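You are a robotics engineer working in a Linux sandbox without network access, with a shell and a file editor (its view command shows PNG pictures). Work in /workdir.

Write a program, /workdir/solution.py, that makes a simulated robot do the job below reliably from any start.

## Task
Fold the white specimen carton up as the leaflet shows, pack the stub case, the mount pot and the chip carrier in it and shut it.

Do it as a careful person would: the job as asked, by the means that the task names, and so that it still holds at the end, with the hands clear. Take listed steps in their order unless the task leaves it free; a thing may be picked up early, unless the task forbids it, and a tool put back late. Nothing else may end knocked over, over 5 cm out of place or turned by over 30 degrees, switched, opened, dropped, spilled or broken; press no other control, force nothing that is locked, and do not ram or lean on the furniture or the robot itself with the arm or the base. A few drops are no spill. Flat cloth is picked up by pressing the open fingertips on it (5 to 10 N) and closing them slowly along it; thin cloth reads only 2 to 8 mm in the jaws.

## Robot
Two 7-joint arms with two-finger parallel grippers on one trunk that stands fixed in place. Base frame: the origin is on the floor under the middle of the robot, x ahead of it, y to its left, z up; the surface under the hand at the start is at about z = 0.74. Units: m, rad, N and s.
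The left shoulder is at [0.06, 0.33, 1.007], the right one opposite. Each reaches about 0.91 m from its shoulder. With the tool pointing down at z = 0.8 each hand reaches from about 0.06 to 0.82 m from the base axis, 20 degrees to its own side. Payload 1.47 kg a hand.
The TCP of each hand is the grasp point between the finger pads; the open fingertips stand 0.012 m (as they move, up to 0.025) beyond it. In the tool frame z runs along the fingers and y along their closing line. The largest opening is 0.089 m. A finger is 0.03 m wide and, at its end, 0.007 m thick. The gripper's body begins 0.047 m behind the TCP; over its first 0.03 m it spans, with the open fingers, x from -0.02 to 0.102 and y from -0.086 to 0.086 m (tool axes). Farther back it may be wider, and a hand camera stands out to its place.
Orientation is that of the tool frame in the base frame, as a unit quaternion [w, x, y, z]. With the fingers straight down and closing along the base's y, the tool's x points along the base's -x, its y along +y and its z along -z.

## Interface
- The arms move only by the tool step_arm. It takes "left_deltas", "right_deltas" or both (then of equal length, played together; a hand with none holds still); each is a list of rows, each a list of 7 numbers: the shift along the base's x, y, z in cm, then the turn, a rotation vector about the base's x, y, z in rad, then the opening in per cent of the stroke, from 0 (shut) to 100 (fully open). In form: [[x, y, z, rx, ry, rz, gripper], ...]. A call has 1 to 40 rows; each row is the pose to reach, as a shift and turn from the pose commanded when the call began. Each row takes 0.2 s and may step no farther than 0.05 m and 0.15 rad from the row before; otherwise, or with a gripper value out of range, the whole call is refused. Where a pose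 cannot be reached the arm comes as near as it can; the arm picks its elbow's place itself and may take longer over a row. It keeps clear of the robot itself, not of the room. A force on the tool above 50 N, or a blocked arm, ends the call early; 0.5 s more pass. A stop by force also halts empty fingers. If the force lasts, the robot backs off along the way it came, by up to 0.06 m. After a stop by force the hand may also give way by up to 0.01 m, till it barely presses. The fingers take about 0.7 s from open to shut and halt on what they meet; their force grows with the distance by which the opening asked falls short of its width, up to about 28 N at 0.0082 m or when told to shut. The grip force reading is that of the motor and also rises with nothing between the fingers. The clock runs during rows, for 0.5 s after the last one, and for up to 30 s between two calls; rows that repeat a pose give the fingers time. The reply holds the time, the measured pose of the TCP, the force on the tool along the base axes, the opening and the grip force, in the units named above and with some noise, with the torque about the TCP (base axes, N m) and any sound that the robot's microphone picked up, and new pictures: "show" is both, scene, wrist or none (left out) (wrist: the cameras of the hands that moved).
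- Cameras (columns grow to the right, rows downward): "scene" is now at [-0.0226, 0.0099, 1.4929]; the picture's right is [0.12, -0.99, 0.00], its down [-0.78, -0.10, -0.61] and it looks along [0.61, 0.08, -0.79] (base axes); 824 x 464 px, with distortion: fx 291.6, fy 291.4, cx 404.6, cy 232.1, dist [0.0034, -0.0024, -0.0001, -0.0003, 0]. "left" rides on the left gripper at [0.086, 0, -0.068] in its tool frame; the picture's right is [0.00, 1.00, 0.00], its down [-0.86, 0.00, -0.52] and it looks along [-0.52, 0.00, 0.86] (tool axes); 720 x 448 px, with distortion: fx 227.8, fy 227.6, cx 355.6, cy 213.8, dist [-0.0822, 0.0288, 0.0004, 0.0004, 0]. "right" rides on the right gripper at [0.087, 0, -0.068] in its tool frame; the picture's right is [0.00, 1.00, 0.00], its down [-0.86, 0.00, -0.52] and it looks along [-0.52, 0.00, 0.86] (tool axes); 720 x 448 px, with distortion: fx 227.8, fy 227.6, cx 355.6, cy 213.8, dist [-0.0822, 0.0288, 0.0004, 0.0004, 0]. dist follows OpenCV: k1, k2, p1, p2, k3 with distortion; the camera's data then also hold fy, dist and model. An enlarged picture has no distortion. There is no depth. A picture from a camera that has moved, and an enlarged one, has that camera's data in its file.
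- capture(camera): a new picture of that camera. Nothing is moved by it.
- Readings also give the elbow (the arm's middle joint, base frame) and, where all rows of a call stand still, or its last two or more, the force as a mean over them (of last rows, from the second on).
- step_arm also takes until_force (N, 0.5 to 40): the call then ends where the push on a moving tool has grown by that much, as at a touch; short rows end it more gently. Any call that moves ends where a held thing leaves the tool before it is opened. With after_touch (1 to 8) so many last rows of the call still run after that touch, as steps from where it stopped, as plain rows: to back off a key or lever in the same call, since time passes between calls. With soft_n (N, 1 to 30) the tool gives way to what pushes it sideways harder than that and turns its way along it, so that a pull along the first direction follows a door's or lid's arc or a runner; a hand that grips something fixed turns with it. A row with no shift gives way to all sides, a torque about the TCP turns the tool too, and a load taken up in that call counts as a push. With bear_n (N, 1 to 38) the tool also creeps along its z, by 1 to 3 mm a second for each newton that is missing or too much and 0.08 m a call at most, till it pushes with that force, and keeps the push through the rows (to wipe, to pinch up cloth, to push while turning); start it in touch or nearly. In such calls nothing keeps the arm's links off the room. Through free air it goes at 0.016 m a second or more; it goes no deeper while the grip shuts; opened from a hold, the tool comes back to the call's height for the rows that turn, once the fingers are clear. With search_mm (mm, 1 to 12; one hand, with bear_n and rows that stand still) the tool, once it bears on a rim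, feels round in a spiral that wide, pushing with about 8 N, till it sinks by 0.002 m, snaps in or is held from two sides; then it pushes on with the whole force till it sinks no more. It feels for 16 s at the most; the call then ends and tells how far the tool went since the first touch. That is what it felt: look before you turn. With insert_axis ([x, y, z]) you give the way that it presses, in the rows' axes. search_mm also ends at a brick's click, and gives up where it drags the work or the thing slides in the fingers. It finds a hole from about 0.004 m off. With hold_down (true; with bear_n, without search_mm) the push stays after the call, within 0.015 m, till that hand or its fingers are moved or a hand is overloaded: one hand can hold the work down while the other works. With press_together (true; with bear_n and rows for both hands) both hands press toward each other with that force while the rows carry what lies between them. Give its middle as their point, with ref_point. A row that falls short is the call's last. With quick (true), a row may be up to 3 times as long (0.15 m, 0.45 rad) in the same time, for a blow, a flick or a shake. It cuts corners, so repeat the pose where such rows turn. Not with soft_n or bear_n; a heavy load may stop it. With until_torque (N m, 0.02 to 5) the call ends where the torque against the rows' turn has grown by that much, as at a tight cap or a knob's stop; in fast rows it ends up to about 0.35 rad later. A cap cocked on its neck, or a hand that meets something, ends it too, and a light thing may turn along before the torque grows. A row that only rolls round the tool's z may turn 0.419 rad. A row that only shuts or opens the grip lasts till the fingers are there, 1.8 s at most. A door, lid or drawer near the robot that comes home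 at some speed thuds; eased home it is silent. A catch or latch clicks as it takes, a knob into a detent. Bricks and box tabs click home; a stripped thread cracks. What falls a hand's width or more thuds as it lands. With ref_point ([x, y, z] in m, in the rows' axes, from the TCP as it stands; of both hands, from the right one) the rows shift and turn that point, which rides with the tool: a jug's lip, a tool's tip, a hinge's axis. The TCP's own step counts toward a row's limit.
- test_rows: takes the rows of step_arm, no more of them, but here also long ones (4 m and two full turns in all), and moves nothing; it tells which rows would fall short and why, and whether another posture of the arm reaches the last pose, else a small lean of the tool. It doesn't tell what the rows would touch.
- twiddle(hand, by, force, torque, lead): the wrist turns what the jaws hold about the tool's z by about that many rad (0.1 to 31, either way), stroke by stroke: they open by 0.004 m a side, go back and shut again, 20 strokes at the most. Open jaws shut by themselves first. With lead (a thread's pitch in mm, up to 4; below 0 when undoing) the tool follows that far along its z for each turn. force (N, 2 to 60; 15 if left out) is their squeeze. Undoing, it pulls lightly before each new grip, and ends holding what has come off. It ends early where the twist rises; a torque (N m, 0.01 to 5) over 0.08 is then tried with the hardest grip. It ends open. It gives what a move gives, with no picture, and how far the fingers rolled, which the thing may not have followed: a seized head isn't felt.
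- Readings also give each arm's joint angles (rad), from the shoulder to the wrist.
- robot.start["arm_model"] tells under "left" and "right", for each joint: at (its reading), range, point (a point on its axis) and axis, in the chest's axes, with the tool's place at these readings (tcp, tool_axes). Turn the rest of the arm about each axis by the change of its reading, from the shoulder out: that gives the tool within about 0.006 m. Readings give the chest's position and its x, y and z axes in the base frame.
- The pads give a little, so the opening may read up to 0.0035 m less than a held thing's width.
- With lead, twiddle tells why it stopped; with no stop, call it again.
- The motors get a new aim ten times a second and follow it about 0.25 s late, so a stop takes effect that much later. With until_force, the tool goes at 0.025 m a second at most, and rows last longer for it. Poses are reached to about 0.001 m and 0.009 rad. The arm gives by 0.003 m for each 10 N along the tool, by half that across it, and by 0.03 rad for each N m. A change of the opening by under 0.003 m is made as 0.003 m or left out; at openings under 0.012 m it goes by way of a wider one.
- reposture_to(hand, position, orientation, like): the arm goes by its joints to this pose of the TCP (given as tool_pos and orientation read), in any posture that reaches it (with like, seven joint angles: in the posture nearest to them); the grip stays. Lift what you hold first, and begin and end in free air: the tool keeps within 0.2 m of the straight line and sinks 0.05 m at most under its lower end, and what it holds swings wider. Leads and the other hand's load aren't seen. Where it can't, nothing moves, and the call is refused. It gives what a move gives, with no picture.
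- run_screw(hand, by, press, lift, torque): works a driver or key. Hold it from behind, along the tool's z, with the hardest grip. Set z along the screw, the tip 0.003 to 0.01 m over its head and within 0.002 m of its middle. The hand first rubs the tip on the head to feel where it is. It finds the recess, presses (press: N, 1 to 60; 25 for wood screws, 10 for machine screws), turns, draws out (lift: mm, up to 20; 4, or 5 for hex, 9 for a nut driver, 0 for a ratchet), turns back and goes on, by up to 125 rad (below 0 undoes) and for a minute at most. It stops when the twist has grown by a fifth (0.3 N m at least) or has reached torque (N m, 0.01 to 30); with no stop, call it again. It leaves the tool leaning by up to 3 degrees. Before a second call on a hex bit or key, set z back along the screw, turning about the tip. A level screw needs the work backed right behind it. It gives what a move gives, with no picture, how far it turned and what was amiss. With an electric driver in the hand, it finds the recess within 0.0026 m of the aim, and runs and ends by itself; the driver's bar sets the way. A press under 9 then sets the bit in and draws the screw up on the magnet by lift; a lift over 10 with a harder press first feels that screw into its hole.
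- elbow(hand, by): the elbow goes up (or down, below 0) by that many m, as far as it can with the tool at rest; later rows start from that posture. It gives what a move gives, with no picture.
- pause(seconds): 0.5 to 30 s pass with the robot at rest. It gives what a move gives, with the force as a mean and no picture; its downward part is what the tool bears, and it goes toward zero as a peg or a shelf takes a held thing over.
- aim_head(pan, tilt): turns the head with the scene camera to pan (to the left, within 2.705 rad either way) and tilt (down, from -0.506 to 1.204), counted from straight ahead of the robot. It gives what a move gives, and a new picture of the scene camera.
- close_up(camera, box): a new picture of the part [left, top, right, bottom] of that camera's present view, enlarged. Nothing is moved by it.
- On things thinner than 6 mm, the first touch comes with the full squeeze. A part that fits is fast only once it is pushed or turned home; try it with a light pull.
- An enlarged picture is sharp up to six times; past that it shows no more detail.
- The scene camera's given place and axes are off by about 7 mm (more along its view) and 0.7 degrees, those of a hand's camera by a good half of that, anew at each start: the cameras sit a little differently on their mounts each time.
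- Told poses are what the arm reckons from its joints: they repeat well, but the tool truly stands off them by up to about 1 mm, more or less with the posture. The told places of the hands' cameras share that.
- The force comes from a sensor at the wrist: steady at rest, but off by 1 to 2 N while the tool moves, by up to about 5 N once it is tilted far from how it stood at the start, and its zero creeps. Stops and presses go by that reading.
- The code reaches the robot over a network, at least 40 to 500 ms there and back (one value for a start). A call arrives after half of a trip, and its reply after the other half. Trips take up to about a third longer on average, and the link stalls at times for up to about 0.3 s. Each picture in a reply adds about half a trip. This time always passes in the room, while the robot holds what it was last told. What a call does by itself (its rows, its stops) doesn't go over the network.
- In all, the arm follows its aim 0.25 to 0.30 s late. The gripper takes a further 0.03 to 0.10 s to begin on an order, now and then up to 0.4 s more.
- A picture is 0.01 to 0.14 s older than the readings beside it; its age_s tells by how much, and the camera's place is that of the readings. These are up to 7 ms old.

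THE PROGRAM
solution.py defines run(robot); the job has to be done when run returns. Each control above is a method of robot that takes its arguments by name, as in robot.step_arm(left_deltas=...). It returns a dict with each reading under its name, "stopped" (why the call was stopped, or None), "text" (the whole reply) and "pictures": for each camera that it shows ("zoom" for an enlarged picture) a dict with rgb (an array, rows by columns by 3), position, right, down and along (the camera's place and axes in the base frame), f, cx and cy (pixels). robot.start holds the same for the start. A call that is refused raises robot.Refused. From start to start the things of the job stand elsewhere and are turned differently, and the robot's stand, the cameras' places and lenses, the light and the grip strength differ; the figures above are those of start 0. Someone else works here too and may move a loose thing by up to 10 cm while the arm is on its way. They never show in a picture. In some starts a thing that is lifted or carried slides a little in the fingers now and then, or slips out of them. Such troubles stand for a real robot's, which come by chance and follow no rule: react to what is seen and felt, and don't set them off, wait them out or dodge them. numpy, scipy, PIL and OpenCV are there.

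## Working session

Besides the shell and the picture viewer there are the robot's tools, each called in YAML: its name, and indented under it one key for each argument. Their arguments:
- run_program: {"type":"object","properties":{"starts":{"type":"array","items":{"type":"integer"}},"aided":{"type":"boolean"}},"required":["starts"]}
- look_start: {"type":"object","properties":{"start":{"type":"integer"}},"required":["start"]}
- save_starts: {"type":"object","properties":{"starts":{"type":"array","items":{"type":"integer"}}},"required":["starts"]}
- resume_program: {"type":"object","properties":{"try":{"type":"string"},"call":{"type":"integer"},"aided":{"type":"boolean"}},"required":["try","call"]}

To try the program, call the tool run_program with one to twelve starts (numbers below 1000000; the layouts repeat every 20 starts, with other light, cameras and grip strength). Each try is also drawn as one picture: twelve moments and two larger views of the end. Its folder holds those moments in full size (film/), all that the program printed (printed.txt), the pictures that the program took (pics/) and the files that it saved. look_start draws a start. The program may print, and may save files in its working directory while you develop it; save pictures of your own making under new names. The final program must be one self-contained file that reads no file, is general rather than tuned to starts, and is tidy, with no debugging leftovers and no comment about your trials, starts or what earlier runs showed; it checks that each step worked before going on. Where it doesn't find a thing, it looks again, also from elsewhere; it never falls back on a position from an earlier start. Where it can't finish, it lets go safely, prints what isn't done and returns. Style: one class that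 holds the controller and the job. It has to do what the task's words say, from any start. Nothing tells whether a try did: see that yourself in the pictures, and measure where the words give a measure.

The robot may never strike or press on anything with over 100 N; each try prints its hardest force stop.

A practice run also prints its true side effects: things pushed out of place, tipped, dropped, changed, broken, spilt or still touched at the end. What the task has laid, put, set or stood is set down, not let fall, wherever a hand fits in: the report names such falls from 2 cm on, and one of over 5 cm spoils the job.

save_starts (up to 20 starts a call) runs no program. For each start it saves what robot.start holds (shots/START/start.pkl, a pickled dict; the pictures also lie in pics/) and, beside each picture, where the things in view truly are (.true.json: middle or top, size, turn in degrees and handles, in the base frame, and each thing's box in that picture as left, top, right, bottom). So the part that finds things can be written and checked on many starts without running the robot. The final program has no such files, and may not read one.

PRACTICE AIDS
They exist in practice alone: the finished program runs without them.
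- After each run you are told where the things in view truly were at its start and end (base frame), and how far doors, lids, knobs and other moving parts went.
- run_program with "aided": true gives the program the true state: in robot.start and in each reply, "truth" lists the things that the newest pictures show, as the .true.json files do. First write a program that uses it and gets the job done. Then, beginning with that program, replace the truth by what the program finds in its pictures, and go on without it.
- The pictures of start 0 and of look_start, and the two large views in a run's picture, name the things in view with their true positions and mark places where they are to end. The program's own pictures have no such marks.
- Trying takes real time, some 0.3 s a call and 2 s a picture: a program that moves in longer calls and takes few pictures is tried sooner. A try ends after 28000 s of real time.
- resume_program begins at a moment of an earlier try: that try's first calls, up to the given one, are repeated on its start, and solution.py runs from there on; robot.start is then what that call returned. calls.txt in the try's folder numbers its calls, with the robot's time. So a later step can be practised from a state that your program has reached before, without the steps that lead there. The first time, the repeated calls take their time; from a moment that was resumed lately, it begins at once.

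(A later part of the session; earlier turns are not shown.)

```bash
cd /workdir/src; cat c_see.py
```

```text
    # ------------------------------------------------------------------ pictures

    def look(self, camera, at=None):
        """A picture, enlarged round the points `at` if given, with maps of the table's wood and of white card."""
        if at is None:
            view = self.call('capture', camera=camera)['pictures'][camera]
        else:
            pixels = self.project(self.last[camera], at)
            size = np.array(self.last[camera]['red'].shape[::-1])
            half = size / 2 * np.clip((np.ptp(pixels, axis=0) / size).max(), 0.2, 0.9)
            middle = np.clip((pixels.min(0) + pixels.max(0)) / 2, half + 1, size - half - 1)
            box = np.r_[middle - half, middle + half].astype(int).tolist()
            view = self.call('close_up', camera=camera, box=box)['pictures']['zoom']
        rgb = cv2.GaussianBlur(view['rgb'].astype(np.float32), (0, 0), 0.7)
        red, green, blue = np.moveaxis(rgb, -1, 0)
        ratio = cv2.blur(blue, (5, 5)) / cv2.blur(red + 1, (5, 5))
        wood = float(np.percentile(ratio[red > 50], 7 if at is None else 20))
        table = (abs(ratio / wood - 1.02) < 0.15) & (red > 40) & (abs(green / (red + 1) / wood ** 0.45 - 1) < 0.15)
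        view = {'fy': view['f'], 'dist': np.zeros(5), **view, 'camera': camera, 'rgb': rgb, 'red': red.copy(),
                'wood': wood, 'table': np.float32(table), 'card': np.maximum(blue / wood - red, 0) / 0.48}
        if at is None:
            self.last[camera] = view
        return view

    def camera_frame(self, view):
        """The camera's place and axes, corrected for how it really sits on its mount."""
        mount = self.mounts[view['camera']]
        axes = np.array([view['right'], view['down'], view['along']])
        shift, spin = mount.reshape(2, 3) @ (np.eye(3) if view['camera'] == 'scene' else axes)
        return 1000 * np.array(view['position']) + shift, axes @ turn(spin, 1)

    def project(self, view, world):
        eye, axes = self.camera_frame(view)
        x, y, depth = np.moveaxis((world - eye) @ axes.T, -1, 0)
        x, y = np.array([x, y]) / np.maximum(depth, np.hypot(x, y) / 4)
        k1, k2, p1, p2, _ = view['dist']
        r2 = x * x + y * y
        scale = 1 + k1 * r2 + k2 * r2 * r2 + 2 * p1 * y + 2 * p2 * x
        return np.stack([view['cx'] + view['f'] * (x * scale + p2 * r2),
                         view['cy'] + view['fy'] * (y * scale + p1 * r2)], -1)

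    @staticmethod
    def sample(image, pixels):
        return cv2.remap(image, pixels.astype(np.float32), None, cv2.INTER_LINEAR, borderValue=0)

    def top_view(self, view, image, corner, size, step, z=0.0):
        """The image as it lies on the level `z` above the table; rows run along the base's x."""
        grid = np.moveaxis(np.mgrid[0:size[0]:step, 0:size[1]:step, 0:1][..., 0], 0, -1)
        return self.sample(image, self.project(view, grid + point(corner, self.origin[2] + z)))

    # ------------------------------------------------------------------ the carton in pictures

    def frames(self):
        """For each panel, the rotation and shift from the flat blank to where it is now."""
        frames = {None: (self.axes, self.origin)}
        for name, (parent, hinge, out, _) in PANELS.items():
            rotation, shift = frames[parent]
            if self.angles[name]:
                bend, hinge = turn([out[1], -out[0], 0], self.angles[name]), point(hinge, CARD / 2)
                rotation, shift = rotation @ bend, shift + rotation @ (hinge - bend @ hinge)
            frames[name] = rotation, shift
        return frames

    def outline(self, view, names=PANELS):
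        """Points round the panels' faces that are turned to the camera, and points just beyond them."""
        frames, eye = self.frames(), self.camera_frame(view)[0]
        found = []
        for name in names:
            rotation, shift = frames[name]
            face = CARD * UP * ((eye - shift) @ rotation[:, 2] > CARD / 2)
            found.append((RIMS[name] + face) @ rotation.T + shift)
        return np.concatenate(found, axis=1)

    def profiles(self, view, points, reach):
        """Across each outline point: its pixel, the way out, and how clearly card ends at each offset."""
        pixels, along, beyond = self.project(view, points)
        normals = (along - pixels)[:, ::-1] * [1, -1]
        normals *= np.sign(((beyond - pixels) * normals).sum(1))[:, None]
        normals /= np.linalg.norm(normals, axis=1)[:, None] + 1e-9
        lines = pixels[:, None] + np.arange(-reach - 2, reach + 3)[:, None] * normals[:, None]
        card, red = self.sample(view['card'], lines), self.sample(view['red'], lines)
        inside, outside = card[:, :-4], card[:, 4:]
        steps = (inside - outside) / (inside + 8) * (inside > np.maximum(0.6 * red[:, :-4], 30))
        lit = self.sample(view['red'], pixels[:, None] + (reach + np.array([[3], [6], [9]])) * normals[:, None])
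        return pixels, normals, steps * (lit.max(1, keepdims=True) > 0.35 * inside), card[:, 1:-3] - card[:, 3:-1]

    def edges(self, view, reach):
        """Match the model's visible edges in a picture. Also returns how many of them could be expected."""
        points = self.outline(view)
        pixels, normals, steps, slopes = self.profiles(view, points, reach)
        owner = np.repeat(np.arange(1, len(PANELS) + 1), [RIMS[name].shape[1] for name in PANELS])
        eye = self.camera_frame(view)[0]
        drawn = np.zeros(view['card'].shape, np.uint8)
        for index in sorted(set(owner), key=lambda index: (
                points[0, owner == index, 2].max() > self.origin[2] + 15,
                -np.linalg.norm(points[0, owner == index].mean(0) - eye))):
            cv2.fillPoly(drawn, [np.round(pixels[owner == index]).astype(np.int32)], int(index))
        inner, outer = (cv2.remap(drawn, (pixels + offset * normals)[None].astype(np.float32), None,
                                  cv2.INTER_NEAREST)[0] for offset in (-1.5, 4))
        usable = (inner == owner) & ((outer == 0) | (points[0, :, 2] > self.origin[2] + 15))
        strength = slopes * (steps > 0.45) / (1 + (np.arange(-reach, reach + 1) / reach) ** 2)
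        best = np.clip(strength.argmax(1), 1, 2 * reach - 1)
        before, peak, after = (slopes[np.arange(len(best)), best + shift] for shift in (-1, 0, 1))
        offsets = best - reach + 0.5 * (after - before) / np.maximum(2 * peak - before - after, 1e-3)
        matched = usable & (strength.max(1) > 0) & (peak >= np.maximum(before, after))
        expected = usable & (outer == 0) & (self.sample(view['table'], (pixels + 5 * normals)[None])[0] > 0.9)
        return np.flatnonzero(matched), (pixels + offsets[:, None] * normals)[matched], normals[matched], expected

    def fit(self, views, reaches=(12, 6, 3, 2), cameras=(), freedom=30.0):
        """Adjust the carton's place, its loose folds and these cameras' mounts to the pictures; tell how well."""
        loose = sorted(self.loose)
        start = np.concatenate([self.origin[:2], [self.yaw], [self.angles[name] for name in loose]]
                               + [self.mounts[camera] for camera in cameras])
        spread = np.array([freedom, freedom, freedom / 3] + [8] * len(loose) + [5, 5, 5, 0.5, 0.5, 0.5] * len(cameras))

        def misses(change, matches):
            state = start + spread * change
            self.origin[:2], self.yaw = state[:2], state[2]
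            self.angles.update(zip(loose, state[3:]))
            self.mounts.update(zip(cameras, state[3 + len(loose):].reshape(-1, 6)))
            return [((self.project(view, self.outline(view)[0, index]) - targets) * normals).sum(1)
                    for view, (index, targets, normals, _) in zip(views, matches)]

        change = np.zeros(len(start))
        for reach in reaches:
            matches = [self.edges(view, reach) for view in views]
            for _ in range(3):
                errors = np.concatenate(misses(change, matches))
                slopes = np.transpose([(np.concatenate(misses(change + 0.002 * unit, matches)) - errors) / 0.002
                                       for unit in np.eye(len(start))])
                weighted = slopes.T * 0.3 / (1 + (errors / (0.25 * reach)) ** 2)
                change = change - np.linalg.solve(weighted @ slopes + np.eye(len(start)), weighted @ errors + change)
            misses(change, matches)
        return self.agreement(views)

    def agreement(self, views):
        """How much of the outline is seen, against how much lies on bare table, across or along the carton."""
        found, missed = np.zeros(2), np.zeros(2)
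        for view in views:
            points = self.outline(view)
            pixels, normals, _, _ = self.profiles(view, points, 0)
            index, targets, _, expected = self.edges(view, 8)
            errors = np.full(len(pixels), np.inf)
            errors[index] = np.linalg.norm(pixels[index] - targets, axis=1)
            scale = view['f'] / np.linalg.norm(points[0] - self.camera_frame(view)[0], axis=1)
            seen = errors < np.maximum(1.5, 3 * scale)
            bare = self.sample(view['table'], (pixels - 3 * normals)[None])[0] > 0.5
            ways = np.abs((points[1] - points[0]) @ self.axes[:, :2]) > 0.7
            found += ways[expected & seen].sum(0)
            missed += ways[expected & bare & ~seen].sum(0)
        return (found / np.maximum(found + missed, 15)).min()

    def fold_angle(self, views, name):
        """Try the whole range of one fold against the pictures and keep the angle that fits best."""
        scores = {}
        moved = [name] + [other for other in PANELS if PANELS[other][0] == name and not self.angles[other]]
        for angle in range(-10, 125):
            self.angles[name] = float(angle)
            scores[angle] = sum(np.clip(self.profiles(view, self.outline(view, moved), 0)[2], 0, None).sum()
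                                for view in views)
        self.angles[name] = float(max(scores, key=scores.get))
        return self.angles[name]

    def search(self, view):
        """Slide and turn the carton's silhouette over a top view of the whole work place."""
        (corner, _, step), half = MAP, 88
        card = self.top_view(view, np.clip(view['card'] / (view['red'] + 25), 0.3, 0.75), *MAP)
        eye, best = self.camera_frame(view)[0], (-np.inf,)
        for self.yaw in range(-180, 180, 3):
            shape = np.zeros((2 * half + 1, 2 * half + 1), np.float32)
            for name in PANELS:
                rays = self.outline(view, [name])[0] - eye
                ground = eye + rays * (self.origin[2] - eye[2]) / rays[:, 2:] - self.origin
                cv2.fillPoly(shape, [np.round(ground[:, 1::-1] / step + half).astype(np.int32)], 1)
            ring = cv2.dilate(shape, np.ones((11, 11))) - shape
            _, score, _, (column, row) = cv2.minMaxLoc(
                cv2.matchTemplate(card, shape / shape.sum() - ring / ring.sum(), cv2.TM_CCORR))
            best = max(best, (score, self.yaw, row + half, column + half))
        self.yaw, self.origin[:2] = best[1], corner + step * np.array(best[2:])

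    def locate(self, reaches=(12, 6, 3, 2)):
        """Find the carton again, from the head and from the hands that are over it."""
        views = [self.look(hand) for hand in (LEFT, RIGHT) if not self.parked(hand)] + [self.look('scene')]
        before = self.origin.copy(), self.yaw, dict(self.angles)
        if self.fit(views, reaches) < 0.55:
            self.origin, self.yaw, self.angles = before
            raise Failed('the carton is not where it was')

    # ------------------------------------------------------------------ the table and the items in pictures

    def map_table(self, view):
        """Map how far each place lies inside the table's edge, and how far from what else stands on it."""
        red = self.top_view(view, view['red'], *MAP)
        wood = self.top_view(view, view['table'], *MAP) > 0.5
        wood &= red > 0.62 * np.percentile(red[wood], 85)
        wood = cv2.morphologyEx(wood.astype(np.uint8), cv2.MORPH_OPEN, np.ones((3, 3)))
        _, labels, sizes, _ = cv2.connectedComponentsWithStats(wood)
        table = np.zeros_like(wood)
        corners = cv2.boxPoints(cv2.minAreaRect(cv2.findNonZero(np.uint8(wood & (sizes[labels, 4] > 1000)))))
        cv2.fillConvexPoly(table, np.round(corners).astype(np.int32), 1)
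        shapes = [self.outline(view, [name])[0] for name in PANELS]
        shapes += [self.solid(name, place, self.stances[name]) for name, place in self.places.items()]
        drawn = np.zeros_like(view['red'])
        for shape in shapes:
            cv2.fillConvexPoly(drawn, cv2.convexHull(np.round(self.project(view, shape)).astype(np.int32)), 1)
        known = cv2.dilate(self.top_view(view, drawn, *MAP), np.ones((7, 7))) > 0.5
        things = np.uint8(cv2.erode(table, np.ones((21, 21))) & (1 - wood) & ~known)
        things = cv2.morphologyEx(things, cv2.MORPH_OPEN, np.ones((7, 7)))
        middle = cv2.erode(table, np.ones((75, 75)))  # grown again with round corners, as corners may be cut off
        outside, self.room = (MAP[2] * cv2.distanceTransform(1 - mask, cv2.DIST_L2, 5) for mask in (middle, things))
        self.support = 37 * MAP[2] - outside

    def on_map(self, chart, world):
        cells = (np.asarray(world)[..., 1::-1] - MAP[0][::-1]) / MAP[2]
        return self.sample(chart, cells.reshape(len(cells), -1, 2)).reshape(cells.shape[:-1])

    def clearance(self, world, but=None):
        """How far these points are from the items and from what else stands on the table."""
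        room = self.on_map(self.room, world)
        for name, place in self.places.items():
            if name != but:
                radius = ITEMS[name][1]
                local = np.abs((world[..., :2] - place[:2]) @ turn(UP, place[2])[:2, :2])
                beyond = np.maximum(local - self.size(name)[:2] + radius, 0)
                room = np.minimum(room, np.linalg.norm(beyond, axis=-1) - radius)
        return room

    def size(self, name):
        """Half an item's extent as it stands: across the fingers, between them, and upright."""
        return np.take(ITEMS[name][0], self.stances[name])

    def solid(self, name, place, stance):
        """Points round the two faces of an item that stands at x, y and turn."""
        half, radius, _ = ITEMS[name]
        ring = np.sign(COMPASS) * np.subtract(half[:2], radius) + radius * COMPASS
        points = np.vstack([np.insert(ring, 2, z, axis=1) for z in (-half[2], half[2])])[:, stance]
        return point(place, self.origin[2] + half[stance[2]]) + points @ turn(UP, place[2]).T

    @staticmethod
    def coloured(view, name):
        """Where a picture has an item's colour."""
        red, green, blue = np.moveaxis(view['rgb'] / [1, view['wood'] ** 0.45, view['wood']], -1, 0)
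        tint = 2.7 * green - 1.7 * red - blue  # zero for wood and for white, so a gloss does not hide it
        return np.float32({'stub case': (blue > 2 * red + 10) & (blue > 1.4 * green),
                           'mount pot': (tint > 0.22 * red + 8) & (blue < red) & (green < 1.35 * red),
                           'chip carrier': (tint > 0.5 * red + 8) & (green > 1.42 * red + 5) & (blue < 1.3 * green),
                           }[name])

    def spot(self, view, name, near=None):
        """Note an item's x, y, turn and stance, from its colour and white label. Tells whether it is seen."""
        corner, size = (np.array([150, -650]), (850, 1150)) if near is None else (near[:2] - 170, (340, 340))
        level = ITEMS[name][0][2]
        mask = np.uint8(self.top_view(view, self.coloured(view, name), corner, size, 1, level) > 0.4)
        mask = cv2.morphologyEx(mask, cv2.MORPH_CLOSE, np.ones((9, 9)))
        eye = self.camera_frame(view)[0]
        blur = 0.6 + 0.7 * (eye[2] - self.origin[2]) / view['f']

        def misses(place, stance, extent):
            rays = self.solid(name, place, stance) - eye
            seen = eye[:2] + rays[:, :2] * (self.origin[2] + level - eye[2]) / rays[:, 2:]
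            return np.r_[(seen @ COMPASS.T).max(0) + place[3] - extent, 3 * (place[3] + blur)]

        def genuine(place):
            """An item shows its label; one that has fallen need not, if nothing stood there before."""
            top = point(place, self.origin[2] + 2 * level)
            pixels = self.project(view, top + 9 * np.insert(COMPASS, 2, 0, axis=1))[None]
            whiteness = self.sample(view['card'], pixels) / (self.sample(view['red'], pixels) + 8)
            return np.percentile(whiteness, 75) > 0.7 or name in self.fallen and self.on_map(self.room, [top])[0] > 10

        fits = []
        for contour in cv2.findContours(mask, cv2.RETR_EXTERNAL, cv2.CHAIN_APPROX_SIMPLE)[0]:
            hull = cv2.convexHull(contour)
            if 750 < cv2.contourArea(hull) < 12000:
                hull = corner + hull[:, 0, ::-1]
                for stance, yaw in product((FLAT, *ON_EDGE) if name in self.fallen else [FLAT], (10, 55, 100, 145)):
                    fit = least_squares(misses, [*hull.mean(0), yaw, 0], x_scale=[1, 1, 2, 1],
                                        args=(stance, (hull @ COMPASS.T).max(0)))
                    fits.append((np.sqrt(np.mean(fit.fun ** 2)) + 0.3 * (stance != FLAT), stance, fit.x[:3]))
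        self.debug = [(fit[2], fit[0], fit[1]) for fit in fits]
        fits = [fit for fit in fits if fit[0] < blur + (2.3 if name in self.fallen else 1) and genuine(fit[2])]
        if fits:
            _, self.stances[name], self.places[name] = min(fits, key=lambda fit: fit[0])
        return bool(fits)
```

```bash
cd /workdir/src; cat d_fold.py
```

```text
    # ------------------------------------------------------------------ single flaps

    def lift_edge(self, hand, hinge, out, length, rotation, top=50):
        """Push on a flat flap's edge and carry it up along its arc, so that it rests raised. Tells if it came."""
        hinge, out = point(hinge), point(out)

        def beside(radius, z):
            return self.pose(hinge + out * (radius + 6) + UP * z, rotation)

        push = dict(bear_n=14, insert_axis=(-self.axes @ out).tolist())
        arc = [length * (UP * s - out * (1 - c)) for s, c in zip(*sincos(np.linspace(0, top, 21)[1:]))]
        for _ in range(3):
            self.move(hand, [beside(length + 5, 45), beside(length + 5, 8)])
            touched = self.move(hand, [beside(length + 5, -5)], until_force=2)
            z = self.tip(hand)[2] - 2.5 if touched else -3.5
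            self.move(hand, [beside(length + 5, z), beside(length - 2, z)], step=2.5)
            self.move(hand, self.stay(hand, 3), **push)
            self.move(hand, [self.shifted(hand, shift) for shift in arc], **push)
            if (self.tip(hand) - hinge) @ out > length / 4:
                self.move(hand, [self.shifted(hand, 30 * out)], step=10)
                self.sync(hand)
                return True
            self.note('slid over')
        return False

    def crease(self, hand, hinge, out, length, camera, angle, lean=0):
        """Bend a raised flap over to `angle` and let it spring back slowly."""
        hinge, out = point(hinge), point(out)

        def behind(now):
            s, c = sincos(now)
            radius = np.interp(now, [0.75 * angle, 0.88 * angle], [length - 21, 27])
            tilt = np.interp(now, [70, 115], [0, lean])
            z = max(2, length * s - 19.5) if now <= 90 else 1.5 + radius * s - 1.5 * c
            along = np.linspace(0, length, 200)
            height = 1.5 + along * s - 1.5 * c - z
            gaps = along * c + 1.5 * s + np.interp(height, *FINGERS) - height * sincos(tilt)[0]
            reach = radius * c + 6 if now > 135 else gaps[height >= 0].max()
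            return self.pose(hinge + out * reach + UP * z, tool(camera, tilt * out))

        way = [self.pose(hinge + out * (length + 17) + UP * z, tool(camera)) for z in (25, 2.5)]
        self.move(hand, way + [behind(now) for now in np.r_[np.arange(18, angle, 6), angle, angle]], step=10)
        self.note(' deep')
        rest = 0.55 * min(angle, 172) - 10
        self.move(hand, [behind(now) for now in np.r_[np.arange(angle, rest + 20, -6), np.arange(rest + 20, rest - 12, -2)]])
        self.note(' eased')
        self.move(hand, [self.shifted(hand, 8 * out), self.shifted(hand, 12 * out + 60 * UP)], step=20)

    def confirm(self, name, least, *views):
        """See that a fold has taken, in these views and new ones from both hands."""
        self.loose.add(name)
        if self.fold_angle([*views, self.look(LEFT), self.look(RIGHT)], name) < least:
            raise Failed(f'the {name} rests at {self.angles[name]:.0f} degrees')

    def fold_flap(self, name):
        """One hand holds the carton down while the other folds the flap."""
        length, hand, camera, lean, angle, least, spot, *holding = FLAPS[name]
        (_, hinge, out, _), holder, holding = PANELS[name], OTHER[hand], tool(*holding)
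        self.park(hand)
        self.travel(holder, spot, holding)
        self.travel(hand, np.add(hinge, np.multiply(out, length + 10)), tool(camera))
        self.locate()
        self.hold(holder, spot, holding, 30, bias=np.multiply(out, 4))
        self.locate()
        if self.angles[name] < 12:
            self.lift_edge(hand, hinge, out, length, tool(camera))
        self.crease(hand, hinge, out, length, camera, angle, lean)
        low_view = self.look(holder)
        self.release(holder)
        self.confirm(name, least, low_view)
        self.note(name)

    # ------------------------------------------------------------------ the tray

    def fold_ear(self, hand, across, along, gap):
        """One finger sweeps the ear round and pinches it to its wall, which the other finger backs."""
        rotation = tool(EASY[hand])

        def jaws(inner, y, outer, z=10):
            return self.pose([across * (inner + outer) / 2, along * y, z], rotation, outer - inner)

        self.travel(hand, (across * 127, along * 124), rotation)
        self.locate()
        sweep = [(127, 124, 127), (105, 124, 119), (85, 122, 116), (68, 113, 116),
                 (58, 100, 116), (54, 85, 116), (54, 65, 116), (58, 50, 116)]
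        self.move(hand, [jaws(*row) for row in sweep], step=12)
        pinch = [(63, 47, 113), (68, 45, 110), (72, 45, 104), (76, 45, 98), (77, 45, 91)] + [(85, 45, 85)] * 4
        self.move(hand, [jaws(min(inner, 85 - gap), y, outer) for inner, y, outer in pinch])
        leave = [(72, 45, 90), (66, 45, 96), (58, 47, 102), (54, 52, 108), (50, 62, 114), (50, 80, 114),
                 (50, 96, 114)]
        self.move(hand, [jaws(min(inner, 85 - gap), y, outer) for inner, y, outer in leave]
                  + [jaws(50, 96, 114, 85)], step=12)
        self.note('ear')

    def fold_ears(self, end):
        hand, along, spot, gap, least = (RIGHT, -1, (0, 200), 26, 68) if end == 'front' else (LEFT, 1, (0, -160), 8, 78)
        holder = OTHER[hand]
        self.park(hand)
        self.travel(holder, spot, tool(EASY[holder]), STROKE)
        self.locate()
        self.hold(holder, spot, tool(EASY[holder]), 20, STROKE)
        for side, across in (('far', 1), ('near', -1)):
            if self.angles[f'{side} {end} ear'] < least:
                self.fold_ear(hand, across, along, gap)
                self.confirm(f'{side} {end} ear', least)
        self.release(holder)
        self.park(holder)

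    def astride(self, y, z, opening=0.0, lean=0.0, x=0.0):
        """The right hand over the front wall, with the tip of its inner finger at y and z."""
        s, c = sincos(lean)
        return self.pose([x, y - opening / 2 * c, z - opening / 2 * s + x / 12],
                         tool(FAR, (x / 3, -lean)), opening)

    def raise_front(self, curled):
        """Stand the front wall up: a flat one from under its edge, a curled one between the open fingers."""
        holding = tool(FAR, (0, 25))
        self.park(RIGHT)
        self.travel(LEFT, (0, 45), holding)
        self.travel(RIGHT, (0, -194), tool(FAR))
        self.locate()
        self.hold(LEFT, (0, 45), holding, 30, bias=(0, -2))
        self.locate()
        if curled:
            way = [(y, z, 44, 30) for y, z in ((-110, 90), (-88, 64), (-76, 57), (-60, 53), (-47, 50))]
        elif self.lift_edge(RIGHT, (0, -130), FRONT, 53.5, tool(FAR), top=58):
            way = [(-200, 20), (-200, 2.5), (-190, 2.5), (-184, 10), (-175, 20), (-164, 28), (-154, 36),
                   (-141, 47), (-126, 58), (-106, 66, 0, 8), (-86, 68, 0, 15), (-70, 66, 0, 20), (-60, 62, 0, 20)]
        else:
            raise Failed("the finger slides over the card's edge")
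        self.move(RIGHT, [self.astride(*row) for row in way], step=5.5)
        self.release(LEFT)
        self.note('front up')

    def square_sides(self):
        """Press both back ears down with the open left hand, which pulls the sides upright."""
        rotation = tool(BACK, (0, 6))

        def on_ears(x, z):
            return self.pose([0, 77, z], rotation, min(STROKE, 2 * (x - 6)))

        self.move(LEFT, [self.pose([0, 77, 85], tool(FAR, (0, 25)))]
                  + [self.pose([0, 77, 85], tool(sincos(90 - spin), (0, 25 - 19 * spin / 90)))
                     for spin in (30, 60)] + [self.pose([0, 77, 85], rotation, STROKE)])
        arc = zip(*sincos(np.r_[np.arange(72, 92.1, 2), 92, 92]))
        self.move(LEFT, [on_ears(51, 57)] + [on_ears(81.5 + 42 * c - 44.5 * s, 1 + 42 * s + 44.5 * c) for s, c in arc])
        self.note('squared')

    def reach_round(self):
        """The inner finger keeps the inner wall level while the outer one goes behind the front wall."""
        self.move(RIGHT, [self.astride(*row) for row in
                          ((-53, 57, 0, 14), (-49, 50, 0, 7), (-48, 45, 0, 0), (-49, 51, 0, -6), (-50, 54, 0, -12))],
                  step=4)
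        self.note('closed')
        self.move(RIGHT, [self.astride(-50, 54, opening, -12) for opening in range(6, 46, 6)])
        self.note('opened')
        self.move(RIGHT, [self.astride(*row) for row in
                          ((-49, 53, 44, -6), (-49, 52, 44, 0), (-48, 51, 44, 6), (-48, 51, 42, 12),
                           (-48, 50, 41, 18), (-47, 50, 42, 24), (-46, 49, 44, 30))])
        self.note('tilted')

    def roll_over(self):
        """The inner finger folds the inner wall down while the outer one backs the front wall."""
        way = []
        for angle in range(95, 151, 5):
            s, c = sincos(angle)
            lean = np.interp(angle, [95, 120, 150], [30, 25, 12])
            radius = np.interp(angle, [95, 150], [30, 33])
            y = -75.5 + radius * s - 1.5 * c
            way.append(self.astride(y, 50 + radius * c + 1.5 * s, (y + 84) / sincos(lean)[1], lean))
        self.move(RIGHT, way)
        self.note('150')

    def hold_base(self):
        holding = tool(FAR, (0, 28))
        self.move(LEFT, [self.pose([0, y, z], holding) for y, z in ((90, 85), (25, 60))])
        self.hold(LEFT, (0, 25), holding, 35)
        self.note('held')

    def seat_tabs(self):
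        """Pinch the inner wall against the front wall, which brings its tabs over their slots."""
        self.move(RIGHT, [self.astride(*row) for row in
                          ((-57, 15, 29, 6, 20), (-57, 12, 28, 3, 45), (-58, 7, 26, 2, 45), (-61, 6, 23, 1, 45))], step=3)
        self.note('low')
        self.move(RIGHT, [self.astride(y, z, y + 84, 0, 45) for y, z in ((-64, 7), (-67, 9), (-70, 11), (-73, 13))
                          for _ in range(3)] + [self.astride(-78.5, 11, 0, 0, 45)] * 4)
        self.note('pinch %.1f' % self.opening(RIGHT))

    def click_tabs(self):
        """While the right hand keeps its pinch, the left presses on the wall's top."""
        self.release(LEFT)
        self.move(LEFT, [self.pose([-60 * u, 60, 95], tool(sincos(90 + 90 * u), (-10 * u, 28 - 13 * u)))
                         for u in (0, 0.3, 0.6, 1)])
        self.note('turned')
        rotation = tool(FRONT, (-10, 15))
        y = self.tip(RIGHT)[1]
        self.move(LEFT, [self.pose([-60, y, 85], rotation)])
        with suppress(Failed):  # a miss shows in that nothing clicks
            self.hold(LEFT, (-60, y), rotation, (12, 26), z=54)
        self.note('press %d' % self.clicks)
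        for squeezes in range(4):
            self.move(RIGHT, [self.shifted(RIGHT, opening=13)] * 3)
            self.note('loose %.1f' % self.opening(RIGHT))
            if self.clicks > 1:
                break
            self.move(RIGHT, [self.shifted(RIGHT, opening=0)] * 5)
            self.note('gap %.1f %d' % (self.opening(RIGHT), self.reply['right_finger_force']))
        self.move(RIGHT, [self.shifted(RIGHT, opening=22)] * 3)
        self.note('free')
        if squeezes:  # a stiff wall takes longer to sit square
            self.press(LEFT, self.stay(LEFT, 14), 30)
            self.note('squarer')
        self.release(LEFT, 20)
        self.move(LEFT, [self.pose([-60, 100, 120], rotation)])

    def fold_front(self):
        self.clicks = 0
        curled = self.angles['front'] > 25
        self.raise_front(curled)
        self.angles.update(UNLOCKED)
        self.loose |= set(UNLOCKED)
        self.square_sides()
        if not curled:
            self.reach_round()
        self.roll_over()
        self.move(LEFT, [self.shifted(LEFT, UP * rise, opening) for rise, opening in ((5, 69), (12, 85), (50, 85))],
                  step=5)
        self.hold_base()
        for _ in range(3):
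            self.seat_tabs()
            self.click_tabs()
            if self.clicks > 1:
                break
            self.hold_base()
        self.move(RIGHT, [self.astride(-58, z, 40, 0, 45) for z in (15, 90)], step=15)
        self.note('clicked %d' % self.clicks)
        if not self.clicks:
            raise Failed('the tabs did not click')
        self.let_go()
        self.angles.update(LOCKED)
        self.loose -= set(LOCKED)

    # ------------------------------------------------------------------ the lid

    def on_lid(self, wall, lid, radius, lean):
        """The shut left fingers touching the lid's outside, `radius` from its hinge."""
        s, c = sincos(wall + lid)
        along, normal = np.array([c, s]), np.array([s, -c])
        heights = np.r_[0, np.arange(9, 120.0)]
        s, c = sincos(lean)
        side = np.outer(heights, [s, c]) + np.outer(np.interp(heights, *FINGERS), [-c, s])
        beside = (radius + side @ along <= 154.5) | (heights == 0)
        s, c = sincos(wall)
        tip = [81.7 + 48.3 * c, 1.5 + 48.3 * s] + radius * along + (1.5 - (side @ normal)[beside].min()) * normal
        return self.pose([0, *tip], tool(FAR, (0, lean)))

    def crease_back(self, grip, rotation):
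        """Lift the lid by its flap, which creases the back wall, and lower it till it rests ajar."""
        hinge = np.array([0, 81.7, 1.5])

        def swung(angle, pull, back=0, opening=0):
            swing = turn([1, 0, 0], angle)
            position, facing, _ = self.pose(hinge + swing @ (grip - hinge + [0, pull, 0]), swing @ rotation)
            return position - back * facing[:, 2], facing, opening

        self.move(LEFT, [self.pose(grip - 6 * rotation[:, 2], rotation, 36)]
                  + [self.pose(grip, rotation, opening) for opening in (24, 12, 6, 0, 0, 0)])
        self.move(LEFT, [swung(angle, 3) for angle in range(0, 61, 3)]
                  + [swung(angle, (angle - 18) / 20) for angle in range(57, 17, -3)])
        self.move(LEFT, [swung(18, 0, 0, 12), swung(18, 0, 0, 22), swung(18, 0, 0, 36), swung(18, 0, 50, 36)], step=15)
        self.note('lid raised')

    def raise_lid(self):
        """The right finger holds the front wall's top, while the left gets under the lid and pushes it over."""
        rotation, holding = tool(FAR, (0, 18)), tool(FAR, (0, -48))
        grip = np.array([0, 283, 1.5]) - 13 * rotation[:, 2]
        above = grip - 90 * rotation[:, 2]
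        self.travel(LEFT, above, rotation, 36, above[2])
        self.travel(RIGHT, (0, -73), holding)
        self.locate()
        self.move(RIGHT, [self.pose([0, -73, 72], holding)])
        self.locate()
        self.hold(RIGHT, (0, -73), holding, 20, z=55)
        self.locate()
        if self.angles['back'] < 25:
            self.crease_back(grip, rotation)
        round_flap = [(320, 130, 15), (330, 100, 30), (325, 40, 45)]
        self.move(LEFT, [self.pose([0, y, z], tool(FAR, (0, lean))) for y, z, lean in round_flap])
        under = [self.pose([0, y, 7], tool(FAR, (0, 45))) for y in (305, 270)]
        arc = [(12, 0, 135, 45), (20, 0, 135, 45), (27, 3, 135, 45), (35, 8, 135, 45), (44, 14, 130, 45),
               (52, 22, 120, 45), (60, 28, 95, 42), (70, 28, 60, 37), (80, 25, 30, 30), (88, 22, 15, 25)]
        self.move(LEFT, under + [self.on_lid(*row) for row in arc], step=11)
        self.note('back up')
        self.angles.update(SPRUNG)
        self.loose |= {'back', 'lid'}
        over = [(90, 40, 25, 20), (90, 48, 45, 20), (90, 55, 72, 20), (90, 64, 70, 20), (90, 70, 69, 20)]
        self.move(LEFT, [self.on_lid(*row) for row in over], step=5)
        self.note('lid 70')

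    def tuck_flap(self):
        """The finger on the front wall rolls upright and so guides the flap in behind that wall."""
        contact = self.to_world(self.tip(RIGHT) - [0, 4, 2])
        self.sync(RIGHT)
        position, rotation, _ = self.aim[RIGHT]
        rolls = [turn(self.axes[:, 0], -angle) for angle in np.r_[np.linspace(2, 31, 15), 31]]
        self.move(RIGHT, [(contact + roll @ (position - contact), roll @ rotation, 0) for roll in rolls],
                  bear_n=14, hold_down=True, insert_axis=[0, 0, -1])
        self.note('rolled')
        if self.tip(RIGHT)[2] < 44:
            raise Failed('the finger has slipped off the front wall')
        self.move(LEFT, [self.on_lid(90, lid, 68, 20) for lid in (75, 80, 84)], step=3)
        self.note('lid 84')
        self.pressing.pop(RIGHT)
        self.move(RIGHT, [self.shifted(RIGHT, shift) for shift in ((0, -2, 12), (0, -15, 20), (0, -90, 50))], step=8)

    def shut_lid(self):
        if self.angles['lid'] < 75:
            self.raise_lid()
            self.tuck_flap()
        else:
            self.travel(LEFT, (0, 16), tool(FAR, (0, 20)))
            self.move(LEFT, [self.on_lid(90, 75, 66, 20)])
        self.move(LEFT, [self.on_lid(90, lid, 66, 20) for lid in (86, 87, 88, 89, 90, 90)], step=4)
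        self.note('lid 90')
        self.move(LEFT, [self.shifted(LEFT, 6 * UP), self.shifted(LEFT, 40 * UP)], step=4)
        self.park()
        self.angles.update(SHUT)
        self.look('scene')
        view = self.look('scene', self.to_world(list(product((-130, 130), (-130, 230), (0, 190)))))
        top = self.project(view, self.to_world(np.moveaxis(np.mgrid[-65:66:3, -60:66:3, 52:53][..., 0], 0, -1)))
        colours = self.sample(view['rgb'], top).reshape(-1, 3)
        colours /= colours.sum(1, keepdims=True)
        coloured = np.mean(np.abs(colours - np.median(colours, axis=0)).max(1) > 0.06)
        self.note('coloured %.3f' % coloured)
        if coloured > 0.11:
            self.angles.update(SPRUNG)
            raise Failed('the lid has sprung open')
        if self.fold_angle([view], 'lid') < 85:
            raise Failed('the lid stands ajar')
        self.note('shut')
```

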